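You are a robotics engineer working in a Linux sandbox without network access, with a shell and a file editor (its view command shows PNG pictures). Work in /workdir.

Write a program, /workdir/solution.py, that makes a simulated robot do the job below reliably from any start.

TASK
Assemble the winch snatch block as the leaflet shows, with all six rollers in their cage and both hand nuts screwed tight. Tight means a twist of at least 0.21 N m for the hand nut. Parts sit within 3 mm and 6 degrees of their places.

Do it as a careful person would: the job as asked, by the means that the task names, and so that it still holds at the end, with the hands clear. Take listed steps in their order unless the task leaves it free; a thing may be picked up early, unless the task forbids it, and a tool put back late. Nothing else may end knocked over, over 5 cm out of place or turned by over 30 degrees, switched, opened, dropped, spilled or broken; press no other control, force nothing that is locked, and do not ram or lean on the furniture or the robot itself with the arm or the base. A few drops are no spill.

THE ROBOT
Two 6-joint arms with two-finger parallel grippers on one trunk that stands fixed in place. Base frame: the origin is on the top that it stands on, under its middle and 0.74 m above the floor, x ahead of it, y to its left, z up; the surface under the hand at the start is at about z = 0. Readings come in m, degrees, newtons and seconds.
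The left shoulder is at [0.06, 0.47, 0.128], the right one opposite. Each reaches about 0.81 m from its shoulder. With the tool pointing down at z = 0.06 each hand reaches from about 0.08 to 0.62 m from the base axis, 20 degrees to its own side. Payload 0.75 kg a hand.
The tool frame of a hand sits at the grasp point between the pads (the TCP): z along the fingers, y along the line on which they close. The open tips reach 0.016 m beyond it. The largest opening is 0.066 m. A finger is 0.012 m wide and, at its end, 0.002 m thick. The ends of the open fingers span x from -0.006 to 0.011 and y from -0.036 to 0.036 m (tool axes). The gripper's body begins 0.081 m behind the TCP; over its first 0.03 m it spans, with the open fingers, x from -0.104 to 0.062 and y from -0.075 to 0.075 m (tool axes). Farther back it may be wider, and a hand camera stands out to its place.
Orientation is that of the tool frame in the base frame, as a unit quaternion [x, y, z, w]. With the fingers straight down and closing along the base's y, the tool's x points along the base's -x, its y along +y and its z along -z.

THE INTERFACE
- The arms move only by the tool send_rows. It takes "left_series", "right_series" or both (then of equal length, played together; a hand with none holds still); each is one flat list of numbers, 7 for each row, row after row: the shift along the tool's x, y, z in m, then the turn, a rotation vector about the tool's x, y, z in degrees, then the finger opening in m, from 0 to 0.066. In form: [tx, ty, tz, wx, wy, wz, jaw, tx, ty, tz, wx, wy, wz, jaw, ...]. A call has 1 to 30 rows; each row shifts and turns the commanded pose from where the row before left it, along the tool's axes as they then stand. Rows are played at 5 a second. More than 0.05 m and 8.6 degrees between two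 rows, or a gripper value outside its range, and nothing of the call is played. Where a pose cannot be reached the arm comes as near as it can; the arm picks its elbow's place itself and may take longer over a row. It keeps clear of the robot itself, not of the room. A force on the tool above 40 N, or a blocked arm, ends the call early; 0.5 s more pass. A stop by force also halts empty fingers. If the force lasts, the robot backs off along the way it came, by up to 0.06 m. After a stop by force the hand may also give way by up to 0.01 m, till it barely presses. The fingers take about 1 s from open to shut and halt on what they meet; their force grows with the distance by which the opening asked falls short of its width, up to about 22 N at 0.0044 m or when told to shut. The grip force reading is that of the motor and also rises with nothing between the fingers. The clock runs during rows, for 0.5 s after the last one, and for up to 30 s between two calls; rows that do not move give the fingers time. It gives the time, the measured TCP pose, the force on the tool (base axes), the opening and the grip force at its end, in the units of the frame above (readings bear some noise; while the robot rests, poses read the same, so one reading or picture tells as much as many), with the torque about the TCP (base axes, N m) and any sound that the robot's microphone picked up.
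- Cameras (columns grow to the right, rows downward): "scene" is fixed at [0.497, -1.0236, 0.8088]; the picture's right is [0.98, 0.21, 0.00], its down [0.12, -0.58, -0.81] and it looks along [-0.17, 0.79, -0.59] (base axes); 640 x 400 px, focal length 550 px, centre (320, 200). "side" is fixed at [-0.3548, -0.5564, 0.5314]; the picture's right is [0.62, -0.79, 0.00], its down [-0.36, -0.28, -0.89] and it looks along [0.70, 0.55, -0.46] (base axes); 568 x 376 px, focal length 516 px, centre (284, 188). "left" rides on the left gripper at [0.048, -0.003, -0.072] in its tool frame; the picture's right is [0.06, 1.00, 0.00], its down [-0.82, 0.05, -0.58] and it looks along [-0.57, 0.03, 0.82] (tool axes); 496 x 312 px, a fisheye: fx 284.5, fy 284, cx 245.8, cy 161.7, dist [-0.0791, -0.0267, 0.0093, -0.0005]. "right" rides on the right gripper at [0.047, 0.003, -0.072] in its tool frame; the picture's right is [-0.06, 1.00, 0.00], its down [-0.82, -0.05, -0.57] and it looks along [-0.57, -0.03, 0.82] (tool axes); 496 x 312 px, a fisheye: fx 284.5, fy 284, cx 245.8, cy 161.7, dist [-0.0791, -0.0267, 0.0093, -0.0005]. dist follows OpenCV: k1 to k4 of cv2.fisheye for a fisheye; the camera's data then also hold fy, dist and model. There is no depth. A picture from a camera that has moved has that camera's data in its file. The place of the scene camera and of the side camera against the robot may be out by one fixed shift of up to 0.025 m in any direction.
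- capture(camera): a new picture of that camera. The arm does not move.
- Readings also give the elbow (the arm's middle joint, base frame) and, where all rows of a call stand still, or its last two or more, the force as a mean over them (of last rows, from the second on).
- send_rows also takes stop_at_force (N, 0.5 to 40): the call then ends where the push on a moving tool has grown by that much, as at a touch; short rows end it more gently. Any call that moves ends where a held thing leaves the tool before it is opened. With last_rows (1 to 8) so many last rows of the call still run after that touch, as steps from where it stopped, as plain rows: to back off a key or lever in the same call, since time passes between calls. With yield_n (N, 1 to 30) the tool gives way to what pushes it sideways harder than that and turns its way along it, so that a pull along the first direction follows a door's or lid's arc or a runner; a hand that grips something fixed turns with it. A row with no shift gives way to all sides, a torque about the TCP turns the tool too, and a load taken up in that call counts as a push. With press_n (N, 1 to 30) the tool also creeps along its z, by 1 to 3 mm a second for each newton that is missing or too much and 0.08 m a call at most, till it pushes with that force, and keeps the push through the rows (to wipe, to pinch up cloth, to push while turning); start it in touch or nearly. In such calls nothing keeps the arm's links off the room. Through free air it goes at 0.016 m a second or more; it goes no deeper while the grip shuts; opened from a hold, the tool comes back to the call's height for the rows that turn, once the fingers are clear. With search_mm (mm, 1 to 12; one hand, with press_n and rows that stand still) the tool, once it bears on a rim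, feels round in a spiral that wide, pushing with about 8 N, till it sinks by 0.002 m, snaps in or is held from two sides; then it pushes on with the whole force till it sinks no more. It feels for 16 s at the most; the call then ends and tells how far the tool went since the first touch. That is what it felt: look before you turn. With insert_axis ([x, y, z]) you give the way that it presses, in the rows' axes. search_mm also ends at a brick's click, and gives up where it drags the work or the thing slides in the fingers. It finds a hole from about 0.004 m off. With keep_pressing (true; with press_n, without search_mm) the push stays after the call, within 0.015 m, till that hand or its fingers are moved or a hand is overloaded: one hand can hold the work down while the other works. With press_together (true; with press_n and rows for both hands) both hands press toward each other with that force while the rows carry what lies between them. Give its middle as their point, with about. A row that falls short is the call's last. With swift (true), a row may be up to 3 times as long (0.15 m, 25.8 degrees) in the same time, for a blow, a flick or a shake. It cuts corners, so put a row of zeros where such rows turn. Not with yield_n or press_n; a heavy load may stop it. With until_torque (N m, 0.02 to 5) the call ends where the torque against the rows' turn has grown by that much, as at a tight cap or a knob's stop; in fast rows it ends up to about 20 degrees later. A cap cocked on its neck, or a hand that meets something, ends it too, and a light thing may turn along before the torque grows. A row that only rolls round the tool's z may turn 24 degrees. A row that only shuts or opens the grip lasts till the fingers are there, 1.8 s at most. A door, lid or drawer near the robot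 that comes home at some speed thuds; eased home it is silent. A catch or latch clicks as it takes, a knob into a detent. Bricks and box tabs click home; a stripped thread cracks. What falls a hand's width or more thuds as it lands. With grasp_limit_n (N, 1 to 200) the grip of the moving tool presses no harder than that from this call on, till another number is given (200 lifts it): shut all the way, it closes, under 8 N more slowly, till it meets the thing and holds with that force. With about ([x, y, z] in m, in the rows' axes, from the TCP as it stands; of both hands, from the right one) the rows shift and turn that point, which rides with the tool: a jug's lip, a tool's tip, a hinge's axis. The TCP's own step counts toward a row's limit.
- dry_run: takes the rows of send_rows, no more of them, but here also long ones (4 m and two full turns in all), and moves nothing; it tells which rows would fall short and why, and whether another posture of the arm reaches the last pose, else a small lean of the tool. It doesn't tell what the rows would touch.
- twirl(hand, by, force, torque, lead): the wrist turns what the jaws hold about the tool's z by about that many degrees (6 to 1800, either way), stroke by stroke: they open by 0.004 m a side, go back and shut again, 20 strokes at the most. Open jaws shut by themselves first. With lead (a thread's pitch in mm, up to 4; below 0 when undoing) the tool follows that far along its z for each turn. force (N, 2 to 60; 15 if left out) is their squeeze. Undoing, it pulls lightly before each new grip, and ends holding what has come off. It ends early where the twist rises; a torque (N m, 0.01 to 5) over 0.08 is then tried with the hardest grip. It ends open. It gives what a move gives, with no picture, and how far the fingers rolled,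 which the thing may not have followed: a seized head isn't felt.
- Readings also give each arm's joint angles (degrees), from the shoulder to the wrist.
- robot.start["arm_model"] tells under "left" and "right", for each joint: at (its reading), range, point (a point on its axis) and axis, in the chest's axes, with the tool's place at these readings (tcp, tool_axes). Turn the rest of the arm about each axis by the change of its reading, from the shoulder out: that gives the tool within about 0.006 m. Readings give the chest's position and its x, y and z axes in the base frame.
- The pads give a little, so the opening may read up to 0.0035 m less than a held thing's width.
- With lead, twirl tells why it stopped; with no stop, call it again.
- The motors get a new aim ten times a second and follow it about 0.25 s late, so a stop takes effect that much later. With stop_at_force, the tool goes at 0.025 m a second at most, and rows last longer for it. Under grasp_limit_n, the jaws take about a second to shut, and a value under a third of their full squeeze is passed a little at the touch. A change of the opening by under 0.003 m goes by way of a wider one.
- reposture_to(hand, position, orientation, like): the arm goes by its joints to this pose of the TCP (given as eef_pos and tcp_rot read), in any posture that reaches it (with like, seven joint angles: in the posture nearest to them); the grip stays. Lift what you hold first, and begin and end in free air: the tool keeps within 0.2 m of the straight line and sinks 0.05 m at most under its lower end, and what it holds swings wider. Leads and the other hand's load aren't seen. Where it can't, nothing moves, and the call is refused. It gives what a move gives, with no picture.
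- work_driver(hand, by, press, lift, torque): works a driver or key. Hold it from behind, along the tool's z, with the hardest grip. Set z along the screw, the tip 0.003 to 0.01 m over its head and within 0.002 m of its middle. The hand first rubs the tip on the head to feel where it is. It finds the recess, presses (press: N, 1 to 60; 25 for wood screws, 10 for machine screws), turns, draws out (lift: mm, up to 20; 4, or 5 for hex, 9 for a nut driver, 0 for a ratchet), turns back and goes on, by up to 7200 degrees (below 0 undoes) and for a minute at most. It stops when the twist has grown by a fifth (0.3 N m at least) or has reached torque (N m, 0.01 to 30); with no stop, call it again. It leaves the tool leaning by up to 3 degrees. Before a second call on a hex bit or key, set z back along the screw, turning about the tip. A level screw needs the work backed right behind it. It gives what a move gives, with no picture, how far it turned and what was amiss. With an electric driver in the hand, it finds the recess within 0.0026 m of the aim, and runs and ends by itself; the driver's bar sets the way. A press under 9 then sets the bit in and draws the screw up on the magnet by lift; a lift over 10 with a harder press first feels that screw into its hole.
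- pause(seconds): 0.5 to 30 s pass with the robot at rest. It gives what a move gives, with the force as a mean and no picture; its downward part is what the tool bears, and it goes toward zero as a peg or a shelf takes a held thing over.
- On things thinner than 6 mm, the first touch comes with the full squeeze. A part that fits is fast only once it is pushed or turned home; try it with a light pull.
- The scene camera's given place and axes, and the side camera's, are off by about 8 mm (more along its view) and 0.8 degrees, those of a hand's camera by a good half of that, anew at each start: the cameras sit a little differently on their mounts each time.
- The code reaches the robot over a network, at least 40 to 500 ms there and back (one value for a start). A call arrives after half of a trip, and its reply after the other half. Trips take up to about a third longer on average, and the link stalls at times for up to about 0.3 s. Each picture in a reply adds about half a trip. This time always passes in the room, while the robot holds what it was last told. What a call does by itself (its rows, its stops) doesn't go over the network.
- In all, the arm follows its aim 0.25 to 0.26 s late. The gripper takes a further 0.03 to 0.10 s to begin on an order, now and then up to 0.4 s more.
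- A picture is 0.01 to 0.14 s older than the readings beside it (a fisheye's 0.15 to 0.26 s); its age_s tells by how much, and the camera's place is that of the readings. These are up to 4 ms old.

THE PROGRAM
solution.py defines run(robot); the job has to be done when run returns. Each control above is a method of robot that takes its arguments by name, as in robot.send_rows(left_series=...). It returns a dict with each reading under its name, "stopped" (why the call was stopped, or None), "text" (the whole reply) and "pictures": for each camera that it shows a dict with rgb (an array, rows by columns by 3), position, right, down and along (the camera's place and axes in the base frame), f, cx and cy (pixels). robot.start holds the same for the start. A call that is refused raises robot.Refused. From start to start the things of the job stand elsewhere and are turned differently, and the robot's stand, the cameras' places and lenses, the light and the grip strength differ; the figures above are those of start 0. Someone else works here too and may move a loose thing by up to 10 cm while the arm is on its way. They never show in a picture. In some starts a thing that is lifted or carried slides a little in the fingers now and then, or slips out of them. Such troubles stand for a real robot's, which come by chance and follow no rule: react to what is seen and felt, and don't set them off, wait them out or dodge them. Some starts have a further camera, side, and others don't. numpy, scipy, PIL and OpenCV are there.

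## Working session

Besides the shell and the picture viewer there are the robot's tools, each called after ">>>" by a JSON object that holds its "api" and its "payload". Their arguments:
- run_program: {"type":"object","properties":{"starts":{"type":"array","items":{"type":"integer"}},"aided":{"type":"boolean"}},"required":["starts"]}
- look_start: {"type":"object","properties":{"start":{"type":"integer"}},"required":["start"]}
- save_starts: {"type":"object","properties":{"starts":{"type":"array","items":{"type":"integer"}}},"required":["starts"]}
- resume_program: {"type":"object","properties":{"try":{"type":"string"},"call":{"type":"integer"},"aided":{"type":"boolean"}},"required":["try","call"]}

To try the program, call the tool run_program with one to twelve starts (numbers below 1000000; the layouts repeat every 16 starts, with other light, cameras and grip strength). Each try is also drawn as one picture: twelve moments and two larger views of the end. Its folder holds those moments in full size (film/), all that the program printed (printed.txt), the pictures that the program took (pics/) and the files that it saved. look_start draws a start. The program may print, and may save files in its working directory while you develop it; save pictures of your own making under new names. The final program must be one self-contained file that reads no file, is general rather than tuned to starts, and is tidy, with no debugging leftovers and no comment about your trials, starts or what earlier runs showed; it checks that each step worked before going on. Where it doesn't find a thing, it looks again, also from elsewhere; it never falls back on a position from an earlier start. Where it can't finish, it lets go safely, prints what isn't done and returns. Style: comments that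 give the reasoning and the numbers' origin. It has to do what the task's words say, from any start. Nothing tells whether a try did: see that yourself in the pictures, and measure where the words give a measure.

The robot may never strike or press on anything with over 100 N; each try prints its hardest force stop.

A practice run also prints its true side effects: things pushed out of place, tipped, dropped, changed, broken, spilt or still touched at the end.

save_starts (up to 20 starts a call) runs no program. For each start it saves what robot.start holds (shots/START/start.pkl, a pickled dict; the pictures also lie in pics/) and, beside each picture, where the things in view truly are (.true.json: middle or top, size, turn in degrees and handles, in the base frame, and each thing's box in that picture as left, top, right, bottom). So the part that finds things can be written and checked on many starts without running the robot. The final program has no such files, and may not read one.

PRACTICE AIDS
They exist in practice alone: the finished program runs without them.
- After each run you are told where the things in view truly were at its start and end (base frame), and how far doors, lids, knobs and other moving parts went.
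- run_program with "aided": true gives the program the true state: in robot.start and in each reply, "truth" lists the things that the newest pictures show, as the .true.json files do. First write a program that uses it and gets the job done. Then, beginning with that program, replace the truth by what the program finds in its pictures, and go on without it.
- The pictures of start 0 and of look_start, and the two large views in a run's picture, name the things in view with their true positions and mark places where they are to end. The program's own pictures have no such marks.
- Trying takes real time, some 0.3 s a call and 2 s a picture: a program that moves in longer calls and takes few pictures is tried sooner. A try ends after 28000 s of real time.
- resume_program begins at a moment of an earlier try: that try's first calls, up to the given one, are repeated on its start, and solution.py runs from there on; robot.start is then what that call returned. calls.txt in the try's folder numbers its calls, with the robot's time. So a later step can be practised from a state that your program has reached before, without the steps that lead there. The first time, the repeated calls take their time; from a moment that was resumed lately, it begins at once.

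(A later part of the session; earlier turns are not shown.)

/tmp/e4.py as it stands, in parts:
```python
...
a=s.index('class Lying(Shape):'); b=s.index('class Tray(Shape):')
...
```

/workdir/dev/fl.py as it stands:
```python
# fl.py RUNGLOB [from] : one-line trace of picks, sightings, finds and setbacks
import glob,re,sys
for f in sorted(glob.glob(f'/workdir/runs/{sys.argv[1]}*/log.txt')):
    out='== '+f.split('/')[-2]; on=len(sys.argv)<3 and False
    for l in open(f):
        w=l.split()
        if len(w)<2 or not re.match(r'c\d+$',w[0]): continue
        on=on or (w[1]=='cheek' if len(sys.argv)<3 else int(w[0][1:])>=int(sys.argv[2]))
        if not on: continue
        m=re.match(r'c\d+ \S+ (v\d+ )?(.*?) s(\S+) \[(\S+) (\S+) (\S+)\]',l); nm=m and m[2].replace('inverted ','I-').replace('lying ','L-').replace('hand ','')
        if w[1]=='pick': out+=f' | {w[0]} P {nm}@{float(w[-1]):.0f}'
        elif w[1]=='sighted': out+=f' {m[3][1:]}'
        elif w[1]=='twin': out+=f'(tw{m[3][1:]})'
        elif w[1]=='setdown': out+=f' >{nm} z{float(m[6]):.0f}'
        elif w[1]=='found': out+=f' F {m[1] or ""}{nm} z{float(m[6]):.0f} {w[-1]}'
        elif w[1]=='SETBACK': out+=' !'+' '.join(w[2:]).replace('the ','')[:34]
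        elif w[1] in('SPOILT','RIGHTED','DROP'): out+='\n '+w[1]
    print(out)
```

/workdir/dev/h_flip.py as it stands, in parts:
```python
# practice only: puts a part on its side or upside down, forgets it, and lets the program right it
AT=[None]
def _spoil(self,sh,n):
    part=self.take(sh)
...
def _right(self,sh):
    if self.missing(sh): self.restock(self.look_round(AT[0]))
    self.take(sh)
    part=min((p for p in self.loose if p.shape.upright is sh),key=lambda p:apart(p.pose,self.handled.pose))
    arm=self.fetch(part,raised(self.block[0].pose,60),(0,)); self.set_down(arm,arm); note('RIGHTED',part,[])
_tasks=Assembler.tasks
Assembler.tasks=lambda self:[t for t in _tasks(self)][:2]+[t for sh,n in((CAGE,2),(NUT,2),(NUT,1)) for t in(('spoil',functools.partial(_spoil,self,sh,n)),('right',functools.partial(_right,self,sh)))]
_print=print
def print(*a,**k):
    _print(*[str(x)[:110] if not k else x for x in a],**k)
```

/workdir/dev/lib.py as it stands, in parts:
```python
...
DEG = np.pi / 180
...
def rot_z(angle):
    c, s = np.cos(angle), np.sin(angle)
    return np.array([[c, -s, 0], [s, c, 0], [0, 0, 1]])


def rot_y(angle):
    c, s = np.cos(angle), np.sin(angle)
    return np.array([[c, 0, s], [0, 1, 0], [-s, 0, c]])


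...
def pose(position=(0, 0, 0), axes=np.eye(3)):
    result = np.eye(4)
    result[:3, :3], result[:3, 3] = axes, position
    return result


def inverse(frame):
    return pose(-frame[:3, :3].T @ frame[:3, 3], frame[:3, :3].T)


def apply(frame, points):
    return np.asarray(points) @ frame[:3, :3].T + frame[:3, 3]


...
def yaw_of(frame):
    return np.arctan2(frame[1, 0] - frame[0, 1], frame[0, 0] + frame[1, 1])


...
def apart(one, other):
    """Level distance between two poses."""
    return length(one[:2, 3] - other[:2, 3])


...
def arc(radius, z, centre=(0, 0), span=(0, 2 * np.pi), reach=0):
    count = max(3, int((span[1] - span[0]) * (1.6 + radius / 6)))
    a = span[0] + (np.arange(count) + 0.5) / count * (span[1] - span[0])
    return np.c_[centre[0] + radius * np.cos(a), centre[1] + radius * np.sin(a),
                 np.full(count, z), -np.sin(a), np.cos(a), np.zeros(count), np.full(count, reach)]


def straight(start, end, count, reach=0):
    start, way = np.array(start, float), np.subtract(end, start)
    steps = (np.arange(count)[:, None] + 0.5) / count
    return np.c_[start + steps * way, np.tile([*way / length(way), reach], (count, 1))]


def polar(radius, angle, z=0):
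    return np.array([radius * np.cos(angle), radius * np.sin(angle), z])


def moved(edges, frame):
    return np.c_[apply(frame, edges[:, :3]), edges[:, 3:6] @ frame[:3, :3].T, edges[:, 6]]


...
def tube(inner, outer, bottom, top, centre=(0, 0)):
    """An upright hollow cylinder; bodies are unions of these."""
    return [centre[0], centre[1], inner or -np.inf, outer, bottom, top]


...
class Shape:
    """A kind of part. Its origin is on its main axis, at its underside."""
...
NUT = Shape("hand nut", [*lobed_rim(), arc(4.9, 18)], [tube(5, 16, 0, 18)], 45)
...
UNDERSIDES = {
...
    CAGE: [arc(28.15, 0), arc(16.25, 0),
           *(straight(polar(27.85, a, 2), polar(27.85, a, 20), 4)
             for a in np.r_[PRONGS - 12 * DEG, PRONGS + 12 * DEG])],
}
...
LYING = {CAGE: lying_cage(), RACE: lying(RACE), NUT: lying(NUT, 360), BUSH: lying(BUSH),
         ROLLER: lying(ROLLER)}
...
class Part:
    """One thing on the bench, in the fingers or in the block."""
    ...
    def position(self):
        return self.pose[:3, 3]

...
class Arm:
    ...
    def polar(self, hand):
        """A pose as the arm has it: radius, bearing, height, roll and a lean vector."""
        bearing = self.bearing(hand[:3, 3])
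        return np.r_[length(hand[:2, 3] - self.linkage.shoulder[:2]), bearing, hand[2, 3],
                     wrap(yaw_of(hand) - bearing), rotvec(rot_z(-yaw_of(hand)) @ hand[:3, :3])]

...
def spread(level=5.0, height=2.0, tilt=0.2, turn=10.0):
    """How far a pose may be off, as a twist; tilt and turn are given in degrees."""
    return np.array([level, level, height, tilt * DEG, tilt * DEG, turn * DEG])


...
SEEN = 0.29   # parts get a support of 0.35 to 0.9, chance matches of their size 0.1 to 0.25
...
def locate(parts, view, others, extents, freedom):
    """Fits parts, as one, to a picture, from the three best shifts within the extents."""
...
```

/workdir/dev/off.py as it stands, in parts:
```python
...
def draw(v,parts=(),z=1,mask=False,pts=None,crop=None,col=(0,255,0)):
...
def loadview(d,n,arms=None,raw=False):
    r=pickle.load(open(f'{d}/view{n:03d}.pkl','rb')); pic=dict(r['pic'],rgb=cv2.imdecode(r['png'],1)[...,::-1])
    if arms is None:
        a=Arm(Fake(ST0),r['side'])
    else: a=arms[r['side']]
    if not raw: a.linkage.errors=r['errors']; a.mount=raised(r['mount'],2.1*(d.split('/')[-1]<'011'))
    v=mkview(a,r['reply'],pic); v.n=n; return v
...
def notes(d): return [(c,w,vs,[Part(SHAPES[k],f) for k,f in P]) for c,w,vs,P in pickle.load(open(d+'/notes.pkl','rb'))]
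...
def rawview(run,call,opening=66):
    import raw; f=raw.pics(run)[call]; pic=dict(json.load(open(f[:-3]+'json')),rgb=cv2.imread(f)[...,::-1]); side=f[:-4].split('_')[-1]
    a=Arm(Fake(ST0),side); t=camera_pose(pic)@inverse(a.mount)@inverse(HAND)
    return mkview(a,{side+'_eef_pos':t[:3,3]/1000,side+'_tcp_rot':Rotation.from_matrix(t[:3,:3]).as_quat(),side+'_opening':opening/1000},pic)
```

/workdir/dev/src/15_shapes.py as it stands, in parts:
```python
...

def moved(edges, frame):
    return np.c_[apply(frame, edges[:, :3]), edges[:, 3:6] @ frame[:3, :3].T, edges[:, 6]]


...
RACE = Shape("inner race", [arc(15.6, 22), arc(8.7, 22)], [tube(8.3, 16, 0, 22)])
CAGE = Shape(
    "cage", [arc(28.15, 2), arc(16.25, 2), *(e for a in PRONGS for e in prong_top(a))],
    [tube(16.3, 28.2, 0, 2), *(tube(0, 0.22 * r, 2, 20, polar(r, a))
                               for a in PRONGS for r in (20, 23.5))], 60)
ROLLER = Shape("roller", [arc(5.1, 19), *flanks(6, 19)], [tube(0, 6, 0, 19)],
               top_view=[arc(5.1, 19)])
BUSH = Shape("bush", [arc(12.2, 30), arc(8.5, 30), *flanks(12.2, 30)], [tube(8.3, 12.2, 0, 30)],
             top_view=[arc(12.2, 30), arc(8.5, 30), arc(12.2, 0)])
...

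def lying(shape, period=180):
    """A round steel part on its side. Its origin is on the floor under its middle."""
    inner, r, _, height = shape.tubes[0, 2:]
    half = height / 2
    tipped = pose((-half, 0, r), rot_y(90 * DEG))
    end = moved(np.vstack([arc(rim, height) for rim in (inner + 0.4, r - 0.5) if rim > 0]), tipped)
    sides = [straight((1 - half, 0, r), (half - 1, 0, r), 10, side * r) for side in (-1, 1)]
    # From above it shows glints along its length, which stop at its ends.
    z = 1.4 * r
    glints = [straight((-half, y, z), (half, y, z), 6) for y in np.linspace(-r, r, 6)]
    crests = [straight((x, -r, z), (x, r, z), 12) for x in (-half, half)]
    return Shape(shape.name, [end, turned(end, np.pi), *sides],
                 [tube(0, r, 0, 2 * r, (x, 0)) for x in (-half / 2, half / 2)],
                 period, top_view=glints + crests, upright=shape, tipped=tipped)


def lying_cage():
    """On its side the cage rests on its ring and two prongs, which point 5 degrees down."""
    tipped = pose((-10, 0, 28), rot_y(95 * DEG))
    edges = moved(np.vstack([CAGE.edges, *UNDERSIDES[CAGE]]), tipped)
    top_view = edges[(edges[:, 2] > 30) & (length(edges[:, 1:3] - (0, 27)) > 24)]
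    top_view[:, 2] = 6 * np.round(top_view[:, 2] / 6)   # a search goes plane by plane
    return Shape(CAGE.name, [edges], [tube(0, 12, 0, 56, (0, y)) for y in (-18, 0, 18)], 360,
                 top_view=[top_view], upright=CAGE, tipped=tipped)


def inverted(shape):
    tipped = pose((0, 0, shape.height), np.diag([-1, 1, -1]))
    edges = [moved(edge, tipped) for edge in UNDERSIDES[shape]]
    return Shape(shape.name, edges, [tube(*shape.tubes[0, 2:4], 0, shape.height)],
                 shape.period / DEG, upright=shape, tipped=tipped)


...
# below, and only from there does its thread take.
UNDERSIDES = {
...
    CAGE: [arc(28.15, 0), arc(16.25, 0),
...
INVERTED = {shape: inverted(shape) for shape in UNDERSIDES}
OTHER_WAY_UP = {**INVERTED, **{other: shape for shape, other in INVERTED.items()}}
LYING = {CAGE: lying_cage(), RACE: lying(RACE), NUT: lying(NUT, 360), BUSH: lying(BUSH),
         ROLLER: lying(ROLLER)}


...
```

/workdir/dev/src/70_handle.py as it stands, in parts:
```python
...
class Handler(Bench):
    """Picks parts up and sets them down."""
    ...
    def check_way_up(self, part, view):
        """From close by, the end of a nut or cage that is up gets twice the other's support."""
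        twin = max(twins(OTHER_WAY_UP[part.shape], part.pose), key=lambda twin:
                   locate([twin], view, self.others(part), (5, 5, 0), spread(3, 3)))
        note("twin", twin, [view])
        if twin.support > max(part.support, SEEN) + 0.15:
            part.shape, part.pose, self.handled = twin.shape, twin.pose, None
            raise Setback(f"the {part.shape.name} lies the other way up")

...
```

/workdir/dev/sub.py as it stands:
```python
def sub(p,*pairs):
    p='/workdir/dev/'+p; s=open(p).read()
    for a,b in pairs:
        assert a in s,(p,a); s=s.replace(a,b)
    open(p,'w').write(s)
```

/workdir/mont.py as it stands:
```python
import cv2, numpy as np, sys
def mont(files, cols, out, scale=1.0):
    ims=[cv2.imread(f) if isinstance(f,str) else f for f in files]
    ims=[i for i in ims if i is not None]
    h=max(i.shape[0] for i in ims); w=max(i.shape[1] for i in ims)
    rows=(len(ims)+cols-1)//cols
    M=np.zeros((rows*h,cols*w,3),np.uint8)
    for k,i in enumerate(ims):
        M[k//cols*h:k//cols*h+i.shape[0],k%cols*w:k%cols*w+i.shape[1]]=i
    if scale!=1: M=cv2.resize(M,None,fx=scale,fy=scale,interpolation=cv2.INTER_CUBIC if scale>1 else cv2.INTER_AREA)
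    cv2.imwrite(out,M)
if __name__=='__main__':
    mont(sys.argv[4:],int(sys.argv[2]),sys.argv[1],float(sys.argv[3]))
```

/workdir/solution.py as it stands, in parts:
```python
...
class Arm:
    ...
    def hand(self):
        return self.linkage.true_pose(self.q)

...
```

```bash
cd /workdir && cat > /tmp/c7.py <<'E'
from off import *
def ly(shape,asym,hor):
    inner,r,_,height=shape.tubes[0,2:]; half=height/2; foot=4*(shape is NUT and asym); r=r-.7*(shape is NUT)
    tipped=pose((-half,0,r),rot_y(90*DEG))
    rims=lambda z:[arc(rim,z) for rim in(inner+.4,r-.5) if rim>0]
    e=rims(height)+(UNDERSIDES[NUT] if foot else rims(0))+[straight((0,0,foot+1),(0,0,height-1),10,s*r) for s in(-1,1)]
    if hor: e+=[straight(polar(-r,s*hor*DEG,foot+1),polar(-r,s*hor*DEG,height-1),10) for s in(-1,1)]
    return Shape('x',[moved(np.vstack(e),tipped)],[tube(0,r,0,2*r)],360,upright=shape,tipped=tipped)
ims=[]
for sh,runs in((NUT,'030_*'),):
  V={k:ly(sh,*k) for k in((0,0),(1,0),(1,42),(1,46),(1,50))}; R={k:[] for k in V}
  for d in sorted(glob.glob('/workdir/runs/'+runs)):
    for c,w,vs,P in notes(d):
        if w=='setdown': f=pose((*P[0].position[:2],0),rot_z(yaw_of(P[0].pose))); n=0
        if w=='sighted' and P[0].shape is LYING[sh]:
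            v=loadview(d,vs[-1]); n+=1
            for k,s in V.items():
                q=Part(s,f); locate([q],v,[],(5,5,0),spread(3,.7,.2)); R[k].append([q.support,*(inverse(f)@q.pose)[:2,3]])
                if k==(1,46) and n==1: ims.append(draw(v,[q],3,crop=(apply(f,(0,0,14)),260)))
  for k,v in R.items(): v=np.array(v); print(sh.name,k,len(v),'supp',v[:,0].mean().round(2),v[:,0].min().round(2),'rms',np.sqrt((v[:,1:]**2).mean(0)),'max',abs(v[:,1:]).max(0),'pair',abs(v[::2]-v[1::2])[:,1:].mean(0))
mont(ims,6,'/workdir/v/a.png')
E
./py /tmp/c7.py
```

```text
hand nut (0, 0) 20 supp 0.44 0.3 rms [1.22 2.4 ] max [3.42 5.49] pair [0.3  1.51]
hand nut (1, 0) 20 supp 0.49 0.35 rms [1.25 1.5 ] max [3.43 4.48] pair [0.26 0.98]
hand nut (1, 42) 20 supp 0.49 0.4 rms [1.25 1.  ] max [3.51 2.01] pair [0.25 0.51]
hand nut (1, 46) 20 supp 0.51 0.36 rms [1.24 0.84] max [3.4  2.74] pair [0.3  0.63]
hand nut (1, 50) 20 supp 0.52 0.35 rms [1.24 1.29] max [3.46 4.05] pair [0.29 1.19]
```

View /workdir/v/a.png

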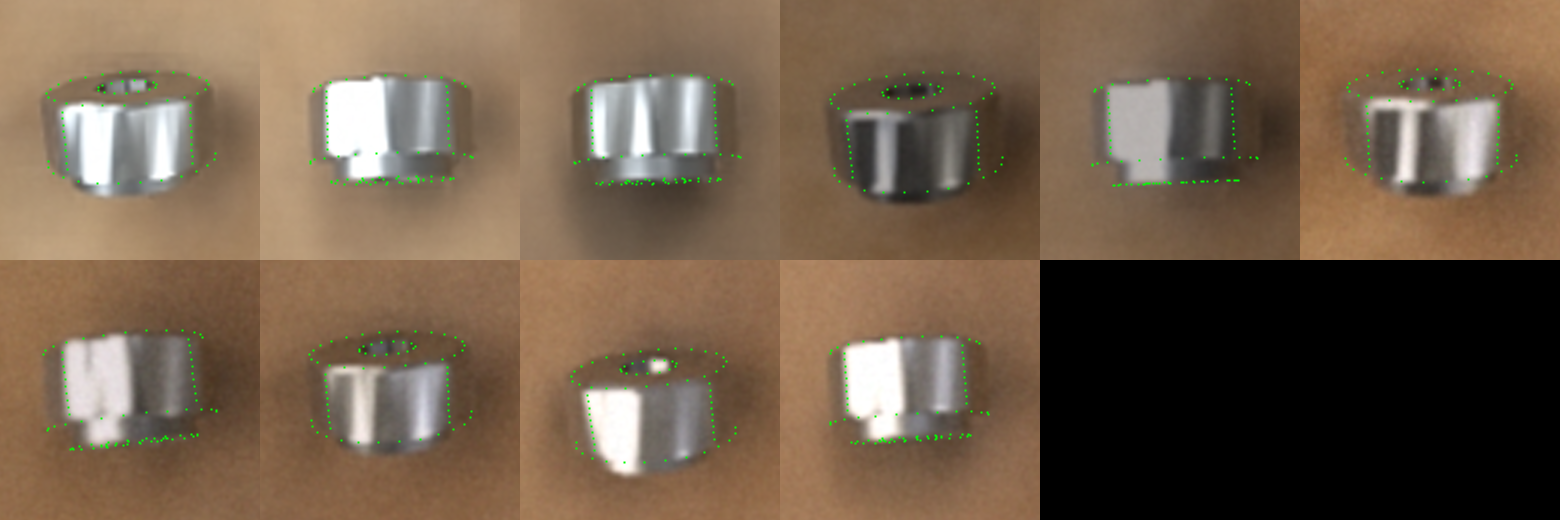

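```bash
cd /workdir && cat > /tmp/e7.py <<'E'
from sub import sub
p='/workdir/dev/src/15_shapes.py'; s=open(p).read()
a=s.index('def lying(shape'); b=s.index('def lying_cage(')
new='''def lying(shape):
    """A round steel part on its side. Its origin is on the floor under its middle."""
    inner, r, _, height = shape.tubes[0, 2:]
    foot, period = (BOSS, 360) if shape is NUT else (0, 180)
    tipped = pose((-height / 2, 0, r), rot_y(90 * DEG))
    top, bottom = ([arc(rim, z) for rim in (inner + 0.4, r - 0.5) if rim > 0] for z in (height, 0))
    sides = [straight((0, 0, foot + 1), (0, 0, height - 1), 10, reach) for reach in (-r, r)]
    # Its flanks mirror the bench up to 45 degrees from its crest.
    sides += [straight(polar(0.5 - r, a, foot + 1), polar(0.5 - r, a, height - 1), 10)
              for a in (-45 * DEG, 45 * DEG)]
    # From above it shows glints along its length, which stop at its ends.
    x = -0.4 * r
    glints = [straight((x, y, foot), (x, y, height), 6) for y in np.linspace(-r, r, 6)]
    glints += [straight((x, -r, z), (x, r, z), 12) for z in {0, foot, height}]
    return Shape(shape.name, [moved(top + UNDERSIDES.get(shape, bottom) + sides, tipped)],
                 [tube(0, r, 0, 2 * r, (side * height / 4, 0)) for side in (-1, 1)],
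                 period, top_view=[moved(glints, tipped).round(3)], upright=shape, tipped=tipped)


'''
open(p,'w').write(s[:a]+new+s[b:])
sub('src/15_shapes.py',
('''def moved(edges, frame):
''','''def moved(edges, frame):
    edges = np.vstack(edges)
'''),
('moved(np.vstack([CAGE.edges, *UNDERSIDES[CAGE]]), tipped)','moved([CAGE.edges, *UNDERSIDES[CAGE]], tipped)'),
('''    edges = [moved(edge, tipped) for edge in UNDERSIDES[shape]]
    return Shape(shape.name, edges, [tube(*shape.tubes[0, 2:4], 0, shape.height)],
                 shape.period / DEG, upright=shape, tipped=tipped)
''','''    return Shape(shape.name, [moved(UNDERSIDES[shape], tipped)],
                 [tube(*shape.tubes[0, 2:4], 0, shape.height)], shape.period / DEG,
                 upright=shape, tipped=tipped)
'''),
('''UNDERSIDES = {
    NUT: [arc(11.8, 0), arc(6.2, 0), arc(15.7, 4)],''','''BOSS = 4
UNDERSIDES = {
    NUT: [arc(11.8, 0), arc(6.2, 0), arc(15.7, BOSS)],'''),
('''LYING = {CAGE: lying_cage(), RACE: lying(RACE), NUT: lying(NUT, 360), BUSH: lying(BUSH),
         ROLLER: lying(ROLLER)}
''','''LYING = {CAGE: lying_cage(), **{shape: lying(shape) for shape in (RACE, NUT, BUSH, ROLLER)}}
'''))
E
./py /tmp/e7.py; dev/build.sh h_base.py h_asm.py; cp dev/final_029.txt solution.py; cat dev/refind.py
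cat > /tmp/c8.py <<'E'
from off import *
new=LYING[ROLLER]; old=copy.copy(new); old.edges=new.edges[:-20]; R={old:[],new:[]}
for d in sorted(glob.glob('/workdir/runs/02[1-5]_*')):
    if not glob.glob(d+'/notes.pkl'): continue
    N=[n for n in notes(d) if n[1] in('sighted','closed','pick')]
    for a,b,c in zip(N,N[1:],N[2:]):
        if a[1]==b[1]=='sighted' and c[1]=='closed' and a[3][0].shape is new:
            V=[loadview(d,n[2][-1]) for n in(a,b)]; f=b[3][0].pose
            for s in R:
                Q=[Part(s,f) for v in V]; [locate([q],v,[],(5,5,0),spread(3,.7,.2)) for q,v in zip(Q,V)]
                e=inverse(Q[0].pose)@Q[1].pose; R[s].append([Q[0].support,Q[1].support,*e[:2,3],yaw_of(e)/DEG])
for k,v in R.items(): v=np.array(v); print(len(v),abs(v).mean(0),abs(v).min(0)[:2],abs(v).max(0)[2:])
obs=[]
for r in(61,62,71,90):
    d=f'/workdir/runs/030_start{r}'
    obs+=[(loadview(d,vs[-1]),P[0]) for c,w,vs,P in notes(d) if w=='twin' and P[0].shape is INVERTED[NUT]]
for c,h in((1398,59),(1403,20.5),(1480,59),(1485,20.5),(1563,59),(1568,20.5)):
    v=rawview('029_start90',c); p=Part(INVERTED[NUT],v.hand@pose((3,0,-h))); locate([p],v,[],(12,12,0),spread(3,5,2)); obs.append((v,p))
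for rr in((11.8,6.2,15.7,4),(11.8,5.7,15.7,4),(11.8,5.3,15.7,4),(11.8,5.9,15.7,3.5),(11.8,5.9,15.9,4),(12,5.9,15.9,4.5),(11.6,5.9,15.5,4)):
    UNDERSIDES[NUT]=[arc(rr[0],0),arc(rr[1],0),arc(rr[2],rr[3])]; s=inverted(NUT); Q=[Part(s,p.pose) for v,p in obs]
    S=np.array([locate([q],v,[],(3,3,0),spread(3,3)) for q,(v,p) in zip(Q,obs)]); print(rr,S,S.mean().round(3),np.array([q.position[2] for q in Q[:6]]).round(1))
E
./py /tmp/c8.py
```

```text
# refind.py RUNPREFIX [start...] : repeats the search after each DROP offline
from off import *
import re,os
def bench_at(d,call):
    S=[pickle.load(open(f,'rb')) for f in glob.glob(d+'/state_*.pkl')]; s=max((x for x in S if x['calls']<=call),key=lambda x:x['calls'])
    b=Assembler(Fake(pickle.load(open(d+'/start.pkl','rb'))))
    for k in('trays','loose','block'): setattr(b,k,[Part(SHAPES[n],f) for n,f,*_ in s[k]])
    return b
def cases(prefix):
    for d in sorted(glob.glob(f'/workdir/runs/{prefix}*')):
        N=notes(d)
        for i,n in enumerate(N):
            if n[1]=='DROP':
                f=next((m for m in N[i:] if m[1]=='found'),None)
                if not f: continue
                b=bench_at(d,n[0]); sh=f[3][0].shape.upright
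                st=max(pickle.load(open(x,'rb'))['calls'] for x in glob.glob(d+'/state_*.pkl') if pickle.load(open(x,'rb'))['calls']<=n[0])
                p0=next(m for m in N if m[1]=='pick' and m[0]>=st)[3][0]
                b.loose.remove(min((p for p in b.loose if p.shape.upright is sh),key=lambda p:apart(p.pose,p0.pose)))
                V=[loadview(d,k) for k in f[2]]; c=np.mean([v.hand[:2,3] for v in V],0)
                T=[t for t in vtruth(d,f[2][-1]) if t.shape is sh and not any(p.shape.upright is sh and apart(p.pose,t.pose)<5 for p in b.loose+b.block)]
                yield d,f[2][-1],b,sh,Search(V,(c-160,(320,320))),T
def txt(p,T): return f"{'ly'*(p.shape is not p.shape.upright)}{'' if T and apart(p.pose,T[0].pose)<14 else 'F'+str(p.position[:2].round().astype(int))} z{p.position[2]:.1f} t{tilt_of(p.pose)/DEG:.0f} e{p.evidence:.2f}"
if __name__=='__main__':
  for d,n,b,sh,S,T in cases(sys.argv[1]):
    K=b.loose+b.block; t0=time.time(); o=''
    for s in [sh]+([LYING[sh]] if sh in LYING else []):
        F=S.find(s,1,K,2); P=sorted(S.perched(s,K),key=lambda p:-p.evidence)
        o+=' | '+' / '.join(txt(x[0],T) if x else '-' for x in (F,P))
    print(d[-2:],n,sh.name,T[0].position.round() if T else '',o,f'{time.time()-t0:.0f}s')
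20 [0.5  0.52 0.48 1.23 2.48] [0.34 0.23] [2.92 5.86 9.33]
20 [0.48 0.51 0.37 0.66 1.84] [0.35 0.3 ] [3.51 5.12 6.47]
(11.8, 6.2, 15.7, 4) [0.63 0.63 0.49 0.54 0.52 0.55 0.75 0.8  0.7  0.7  0.76 0.78] 0.654 [-6.  -3.7  2.1  0.7 -3.5 -1.8]
(11.8, 5.7, 15.7, 4) [0.72 0.72 0.49 0.57 0.69 0.72 0.82 0.76 0.58 0.61 0.67 0.65] 0.667 [-4.8 -4.9 -1.8 -3.2 -4.2 -3.1]
(11.8, 5.3, 15.7, 4) [0.56 0.69 0.61 0.59 0.67 0.61 0.81 0.72 0.5  0.59 0.55 0.63] 0.629 [-4.4 -3.6 -3.3 -2.3 -3.2 -2.1]
(11.8, 5.9, 15.7, 3.5) [0.72 0.68 0.46 0.5  0.62 0.69 0.79 0.78 0.63 0.62 0.73 0.74] 0.663 [-5.2 -4.6  1.6  1.5 -4.1 -3.1]
(11.8, 5.9, 15.9, 4) [0.74 0.68 0.45 0.43 0.66 0.68 0.74 0.71 0.61 0.57 0.71 0.68] 0.639 [-6.3 -6.1 -1.9 -0.3 -5.6 -4.2]
(12, 5.9, 15.9, 4.5) [0.72 0.69 0.48 0.49 0.64 0.68 0.79 0.75 0.62 0.62 0.71 0.68] 0.656 [-6.6 -5.8  1.3 -0.4 -5.2 -4.3]
(11.6, 5.9, 15.5, 4) [0.7  0.65 0.48 0.51 0.61 0.65 0.75 0.77 0.63 0.64 0.75 0.75] 0.658 [-4.3 -3.3  2.7  2.  -3.6 -2.7]
```

```bash
cd /workdir && cat > /tmp/c9.py <<'E'
from off import *
obs=[]
for r in(61,62,71,90):
    d=f'/workdir/runs/030_start{r}'
    for c,w,vs,P in notes(d):
        if w=='twin' and P[0].shape is INVERTED[NUT]: P[0].pose[2,3]=0; obs.append((loadview(d,vs[-1]),P[0]))
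for c,h in((1398,59),(1403,20.5),(1480,59),(1485,20.5),(1563,59),(1568,20.5)):
    v=rawview('029_start90',c); p=Part(INVERTED[NUT],v.hand@pose((3,0,-h))); locate([p],v,[],(12,12,0),spread(3,5,2)); obs.append((v,p))
for rr in((11.5,5.6,15.3,4),(11.4,5.5,15.1,4),(11.5,5.6,15.0,4),(11.5,5.7,15.2,4)):
    UNDERSIDES[NUT]=[arc(rr[0],0),arc(rr[1],0),arc(rr[2],rr[3])]; s=inverted(NUT); Q=[Part(s,p.pose) for v,p in obs]
    S=np.array([locate([q],v,[],(3,3,0),spread(3,3)) for q,(v,p) in zip(Q,obs)]); print(rr,S,S.mean().round(3),np.array([q.position[2] for q in Q[:6]]).round(1))
E
./py /tmp/c9.py
```

```text
(11.5, 5.6, 15.3, 4) [0.69 0.69 0.48 0.6  0.68 0.7  0.8  0.76 0.55 0.62 0.65 0.62] 0.653 [-1.  -0.6  0.6 -1.8 -1.2 -1.2]
(11.4, 5.5, 15.1, 4) [0.58 0.65 0.45 0.62 0.64 0.67 0.8  0.74 0.55 0.62 0.51 0.57] 0.618 [ 0.4 -0.2 -1.3 -1.1 -0.8 -0.4]
(11.5, 5.6, 15.0, 4) [0.61 0.63 0.38 0.49 0.61 0.66 0.79 0.77 0.42 0.54 0.56 0.57] 0.586 [-0.8 -0.1 -1.3  4.2 -1.5 -0.9]
(11.5, 5.7, 15.2, 4) [0.68 0.64 0.4  0.51 0.62 0.68 0.78 0.76 0.56 0.62 0.69 0.69] 0.636 [-1.1 -0.2  1.2  3.2 -1.3 -1. ]
```

```bash
cd /workdir && cat > /tmp/e8.py <<'E'
from sub import sub
sub('src/15_shapes.py',('[arc(11.8, 0), arc(6.2, 0), arc(15.7, BOSS)]','[arc(11.5, 0), arc(5.6, 0), arc(15.3, BOSS)]'))
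sub('src/70_handle.py',('max(part.support, SEEN) + 0.15','max(part.support, SEEN) + 0.08'))
sub('h_flip.py',('apart(p.pose,self.handled.pose)','apart(p.pose,LAST[0].pose)'),('((CAGE,2),(NUT,2),(NUT,1))','((NUT,2),(NUT,1),(NUT,1))'),('AT=[None]\n','AT=[None]; LAST=[None]; _pk=Handler.pick\ndef _pick(self,part,grip): LAST[0]=part; _pk(self,part,grip)\nHandler.pick=_pick\n'))
E
./py /tmp/e8.py; dev/build.sh h_base.py h_asm.py h_flip.py
```

```text
(no output)
```

>>> {"api": "run_program", "payload": {"starts": [61,71,90], "aided": true}}

```text
start 61: the program ran to its end; ended at 1384 s after 895 calls; force stops 0; side effects: none; picture: runs/031_start61/film.png
truly, at the start (base frame, m): lower cheek middle [0.357, 0.1, 0.031], turned 2.0 degrees; thrust washer middle [0.333, -0.133, 0.014], turned -90.0 degrees; thrust washer middle [0.333, -0.211, 0.014], turned -90.0 degrees; inner race middle [0.18, -0.318, 0.011], turned 56.0 degrees; rope sheave middle [0.182, 0.173, 0.011], turned 6.0 degrees; roller cage middle [0.299, 0.434, 0.014], turned -51.0 degrees; steel roller middle [0.338, -0.054, 0.01], turned -80.0 degrees; steel roller middle [0.223, -0.148, 0.01], turned -55.0 degrees; steel roller middle [0.194, 0.062, 0.01], turned -57.0 degrees; steel roller middle [0.423, 0.009, 0.01], turned -140.0 degrees; steel roller middle [0.191, -0.116, 0.01], turned -45.0 degrees; steel roller middle [0.257, -0.073, 0.01], turned -142.0 degrees; spacer bush middle [0.528, -0.186, 0.015], turned 16.0 degrees; anchor eye middle [0.469, -0.206, 0.012], turned -90.0 degrees; upper cheek middle [0.413, 0.277, 0.024], turned 10.0 degrees; hand nut middle [0.304, -0.348, 0.009], turned -65.0 degrees
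truly, at the end (base frame, m): lower cheek middle [0.357, 0.1, 0.031], turned 2.0 degrees; thrust washer middle [0.333, -0.133, 0.014], turned -90.0 degrees; thrust washer middle [0.333, -0.211, 0.014], turned -90.0 degrees; inner race middle [0.18, -0.318, 0.011], turned 56.0 degrees; rope sheave middle [0.182, 0.173, 0.011], turned 6.0 degrees; roller cage middle [0.299, 0.434, 0.014], turned -51.0 degrees; steel roller middle [0.338, -0.054, 0.01], turned -80.0 degrees; steel roller middle [0.223, -0.148, 0.01], turned -55.0 degrees; steel roller middle [0.194, 0.062, 0.01], turned -57.0 degrees; steel roller middle [0.423, 0.009, 0.01], turned -140.0 degrees; steel roller middle [0.191, -0.116, 0.01], turned -45.0 degrees; steel roller middle [0.257, -0.073, 0.01], turned -142.0 degrees; spacer bush middle [0.528, -0.186, 0.015], turned 16.0 degrees; anchor eye middle [0.469, -0.206, 0.012], turned -90.0 degrees; upper cheek middle [0.413, 0.277, 0.024], turned 10.0 degrees; hand nut middle [0.165, -0.007, 0.009], turned 62.0 degrees
Trying again, as the inverted hand nut lies the other way up.
Trying again, as the fingers did not close on the inverted hand nut.
Trying again, as the lying hand nut is not where it was.
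Trying again, as the hand nut is not where it was.
Trying again, as the fingers did not close on the inverted hand nut.
Trying again, as the inverted hand nut is not where it was.
The snatch block is assembled, and both hand nuts are tight.

start 71: the program ran to its end; ended at 1412 s after 988 calls; force stops 0; side effects: none; picture: runs/031_start71/film.png
truly, at the start (base frame, m): lower cheek middle [0.192, 0.103, 0.031], turned 172.0 degrees; thrust washer middle [0.333, -0.133, 0.014], turned -90.0 degrees; thrust washer middle [0.333, -0.211, 0.014], turned -90.0 degrees; inner race middle [0.434, -0.002, 0.011], turned -168.0 degrees; rope sheave middle [0.305, 0.41, 0.015], turned -90.0 degrees; roller cage middle [0.203, 0.25, 0.01], turned 95.0 degrees; steel roller middle [0.297, -0.377, 0.01], turned -129.0 degrees; steel roller middle [0.48, 0.017, 0.01], turned -28.0 degrees; steel roller middle [0.201, -0.413, 0.01], turned -71.0 degrees; steel roller middle [0.24, -0.381, 0.01], turned -34.0 degrees; steel roller middle [0.26, -0.054, 0.01], turned 176.0 degrees; steel roller middle [0.495, -0.118, 0.014], turned 5.0 degrees; spacer bush middle [0.341, -0.071, 0.015], turned -171.0 degrees; anchor eye middle [0.451, -0.23, 0.012], turned 151.0 degrees; upper cheek middle [0.439, 0.367, 0.024], turned -90.0 degrees; hand nut middle [0.478, -0.357, 0.009], turned 104.0 degrees
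truly, at the end (base frame, m): lower cheek middle [0.192, 0.103, 0.031], turned 172.0 degrees; thrust washer middle [0.333, -0.133, 0.014], turned -90.0 degrees; thrust washer middle [0.333, -0.211, 0.014], turned -90.0 degrees; inner race middle [0.434, -0.002, 0.011], turned -168.0 degrees; rope sheave middle [0.305, 0.41, 0.015], turned -90.0 degrees; roller cage middle [0.203, 0.25, 0.01], turned 95.0 degrees; steel roller middle [0.297, -0.377, 0.01], turned -129.0 degrees; steel roller middle [0.48, 0.017, 0.01], turned -28.0 degrees; steel roller middle [0.201, -0.413, 0.01], turned -71.0 degrees; steel roller middle [0.24, -0.381, 0.01], turned -34.0 degrees; steel roller middle [0.26, -0.054, 0.01], turned 176.0 degrees; steel roller middle [0.495, -0.118, 0.014], turned 5.0 degrees; spacer bush middle [0.341, -0.071, 0.015], turned -171.0 degrees; anchor eye middle [0.451, -0.23, 0.012], turned 151.0 degrees; upper cheek middle [0.439, 0.367, 0.024], turned -90.0 degrees; hand nut middle [0.337, 0.17, 0.009], turned -16.0 degrees
Trying again, as the inverted hand nut lies the other way up.
Trying again, as no hand can bring the hand nut to its place.
Trying again, as the lying hand nut is not where it was.
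Trying again, as the inverted hand nut lies the other way up.
Trying again, as the fingers did not close on the inverted hand nut.
Trying again, as the lying hand nut is not where it was.
The snatch block is assembled, and both hand nuts are tight.

start 90: the program ran to its end; ended at 1647 s after 1136 calls; force stops 0; side effects: none; picture: runs/031_start90/film.png
truly, at the start (base frame, m): lower cheek middle [0.243, 0.083, 0.031], turned -107.0 degrees; thrust washer middle [0.333, -0.133, 0.014], turned -90.0 degrees; thrust washer middle [0.333, -0.211, 0.014], turned -90.0 degrees; inner race middle [0.122, -0.322, 0.011], turned 113.0 degrees; rope sheave middle [0.301, 0.407, 0.015], turned -92.0 degrees; roller cage middle [0.396, 0.126, 0.01], turned -49.0 degrees; steel roller middle [0.282, -0.078, 0.01], turned -117.0 degrees; steel roller middle [0.424, -0.058, 0.01], turned 135.0 degrees; steel roller middle [0.228, -0.099, 0.01], turned -23.0 degrees; steel roller middle [0.325, -0.346, 0.01], turned 153.0 degrees; steel roller middle [0.318, -0.39, 0.01], turned 78.0 degrees; steel roller middle [0.209, -0.163, 0.01], turned -174.0 degrees; spacer bush middle [0.453, -0.01, 0.015], turned 33.0 degrees; anchor eye middle [0.469, -0.206, 0.012], turned -90.0 degrees; upper cheek middle [0.433, 0.358, 0.024], turned -92.0 degrees; hand nut middle [0.162, -0.225, 0.009], turned -22.0 degrees
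truly, at the end (base frame, m): lower cheek middle [0.243, 0.083, 0.031], turned -107.0 degrees; thrust washer middle [0.333, -0.133, 0.014], turned -90.0 degrees; thrust washer middle [0.333, -0.211, 0.014], turned -90.0 degrees; inner race middle [0.122, -0.322, 0.011], turned 113.0 degrees; rope sheave middle [0.301, 0.407, 0.015], turned -92.0 degrees; roller cage middle [0.396, 0.126, 0.01], turned -49.0 degrees; steel roller middle [0.282, -0.078, 0.01], turned -117.0 degrees; steel roller middle [0.424, -0.058, 0.01], turned 135.0 degrees; steel roller middle [0.228, -0.099, 0.01], turned -23.0 degrees; steel roller middle [0.325, -0.346, 0.01], turned 153.0 degrees; steel roller middle [0.318, -0.39, 0.01], turned 78.0 degrees; steel roller middle [0.209, -0.163, 0.01], turned -174.0 degrees; spacer bush middle [0.453, -0.01, 0.015], turned 33.0 degrees; anchor eye middle [0.469, -0.206, 0.012], turned -90.0 degrees; upper cheek middle [0.433, 0.358, 0.024], turned -92.0 degrees; hand nut middle [0.131, 0.138, 0.009], turned -165.0 degrees
Trying again, as the inverted hand nut lies the other way up.
Trying again, as the lying hand nut is not where it was.
Trying again, as the left arm stopped: stopped in row 8 (left hand): the held thing left the tool; the command
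Trying again, as the fingers did not close on the inverted hand nut.
Trying again, as the fingers did not close on the inverted hand nut.
Trying again, as the hand nut is not where it was.
Trying again, as the fingers did not close on the inverted hand nut.
Trying again, as the fingers did not close on the inverted hand nut.
Trying again, as the inverted hand nut lies the other way up.
The snatch block is assembled, and both hand nuts are tight.
```

```bash
cd /workdir && cp dev/final_029.txt solution.py; python3 dev/fl.py 031
```

```text
== 031_start61 | c94 P nut@24 .92 .85 >nut z-2 | c131 P nut@34 .68 .69 >L-nut z-0 | c166 P L-nut@0 .60 .56 >L-nut z-1 | c200 P L-nut@34 .52 .48 >I-nut z5
 SPOILT F v38 nut z-2 0.44 | c259 P nut@0 .39(tw.74) !inverted hand nut lies other way u | c268 P I-nut@34 .71 .59 >L-nut z-0 | c306 P L-nut@0 .64 .64 >L-nut z-1 | c342 P L-nut@50 .35 .54 >nut z4 | c376 P nut@0 .75 .64 >nut z-1
 RIGHTED | c411 P nut@34 .79 .73 >L-nut z-0
 SPOILT F v54 nut z-0 0.19 F v54 I-nut z-1 0.33 | c474 P I-nut@34 .29(tw.35) .29(tw.35) !fingers did not close on inverted  F v61 nut z6 0.19 F v61 I-nut z4 0.30 | c519 P I-nut@34 .28(tw.29) .22(tw.34) >L-nut z-6 | c558 P L-nut@34 .18 !lying hand nut is not where it was F v69 nut z-1 0.59 | c592 P nut@0 .10(tw.08) !hand nut is not where it was F v75 nut z-0 0.58 | c626 P nut@0 .77 .78 >nut z-1
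 RIGHTED | c664 P nut@34 .69 .64 >L-nut z-0
 SPOILT F v84 nut z1 0.15 F v84 I-nut z2 0.36 | c728 P I-nut@34 .25(tw.23) .36(tw.30) !fingers did not close on inverted  F v91 nut z7 0.13 F v91 I-nut z2 0.28 | c778 P I-nut@34 .28(tw.22) .20(tw.23) !inverted hand nut is not where it  F v98 nut z4 0.13 F v98 I-nut z14 0.21 F v98 L-nut z-2 0.44 | c819 P L-nut@34 .56 .53 >nut z1 | c855 P nut@0 .71 .66 >nut z-1
 RIGHTED
== 031_start71 | c94 P nut@34 .66 .66 >L-nut z-1 | c129 P L-nut@0 .37 .50 >L-nut z-0 | c163 P L-nut@34 .44 .33 >I-nut z1
 SPOILT F v36 nut z-3 0.41 | c223 P nut@0 .45(tw.58) !inverted hand nut lies other way u | c232 P I-nut@34 .50(tw.47) .55(tw.41) >L-nut z0 | c268 P L-nut@0 .44 .46 >L-nut z1 | c304 P L-nut@0 .33 .40 >L-nut z-0 | c340 P L-nut@0 .35 .46 >L-nut z0 | c376 P L-nut@34 .35 .34 >nut z-0 !no hand can bring hand nut to its  F v52 nut z-0 0.52 | c443 P nut@0 .77 .85 >nut z-1
 RIGHTED | c478 P nut@34 .56 .58 >L-nut z1
 SPOILT F v61 nut z-0 0.15 F v61 I-nut z5 0.34 | c539 P I-nut@34 .26(tw.28) .26(tw.25) >L-nut z-8 | c574 P L-nut@34 .29 .03 !lying hand nut is not where it was F v70 nut z-2 0.34 | c613 P nut@0 .39(tw.50) !inverted hand nut lies other way u | c620 P I-nut@34 .45(tw.41) .50(tw.40) >L-nut z-1 | c656 P L-nut@34 .54 .56 >nut z1 | c692 P nut@0 .60 .57 >nut z1
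 RIGHTED | c728 P nut@34 .64 .69 >L-nut z0
 SPOILT F v84 nut z0 0.14 F v84 I-nut z3 0.32 | c792 P I-nut@34 .25(tw.25) .32(tw.23) !fingers did not close on inverted  F v91 nut z-2 0.11 F v91 I-nut z5 0.27 F v91 L-nut z3 0.28 | c842 P L-nut@0 .20 .19 !lying hand nut is not where it was F v98 nut z3 0.15 F v98 I-nut z3 0.21 F v98 L-nut z7 0.23 F v103 nut z0 0.10 F v103 I-nut z2 0.23 F v103 L-nut z-1 0.35 | c909 P L-nut@34 .46 .47 >nut z2 | c949 P nut@0 .71 .80 >nut z-1
 RIGHTED
== 031_start90 | c94 P nut@0 .71 .62 >nut z1 | c129 P nut@34 .72 .73 >L-nut z1 | c163 P L-nut@0 .56 .51 >L-nut z-0 | c198 P L-nut@34 .50 .40 >I-nut z1
 SPOILT F v38 nut z-3 0.40 | c258 P nut@0 .42(tw.68) !inverted hand nut lies other way u | c267 P I-nut@34 .64 .55(tw.40) >L-nut z2 | c303 P L-nut@0 .53 .64 >L-nut z2 | c338 P L-nut@50 .00 !lying hand nut is not where it was F v49 nut z-2 0.19 F v49 I-nut z6 0.33 | c369 P I-nut@34 .25(tw.29) .25(tw.26) !left arm stopped: stopped in row 8 F v56 nut z-0 0.61 | c420 P nut@0 .80 .82 >nut z-1
 RIGHTED | c457 P nut@34 .71 .70 >L-nut z-1
 SPOILT F v65 nut z-2 0.16 F v65 I-nut z4 0.36 | c520 P I-nut@34 .29(tw.25) .29(tw.27) !fingers did not close on inverted  F v72 nut z-0 0.12 F v72 I-nut z4 0.28 F v72 L-nut z-3 0.26 F v77 nut z-2 0.11 F v77 I-nut z2 0.29 | c595 P I-nut@34 .29(tw.25) .25(tw.25) !fingers did not close on inverted  F v84 nut z-1 0.08 F v84 I-nut z2 0.20 F v84 L-nut z-3 0.30 | c645 P L-nut@34 .47 .33 >nut z0 | c684 P nut@0 .75 .79 >nut z-1
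 RIGHTED | c723 P nut@34 .71 .66 >L-nut z0
 SPOILT F v95 nut z-1 0.19 F v95 I-nut z6 0.37 | c785 P I-nut@34 .27(tw.29) .27(tw.29) >L-nut z-1 | c822 P L-nut@34 .21 .23 >nut z8 | c855 P nut@0 .26(tw.35) !hand nut is not where it was F v105 nut z3 0.15 F v105 I-nut z5 0.29 | c886 P I-nut@34 .29(tw.28) .28(tw.28) !fingers did not close on inverted  F v112 nut z-2 0.17 F v112 I-nut z5 0.36 | c932 P I-nut@34 .28(tw.28) .23(tw.24) !fingers did not close on inverted  F v119 nut z-1 0.12 F v119 I-nut z-1 0.23 F v119 L-nut z-1 0.39 | c977 P L-nut@34 .53 .44 >nut z-1 | c1016 P nut@0 .41(tw.66) !inverted hand nut lies other way u | c1022 P I-nut@34 .66 .64 >L-nut z1 | c1059 P L-nut@34 .65 .51 >nut z2 | c1096 P nut@0 .74 .74 >nut z-2
 RIGHTED
```

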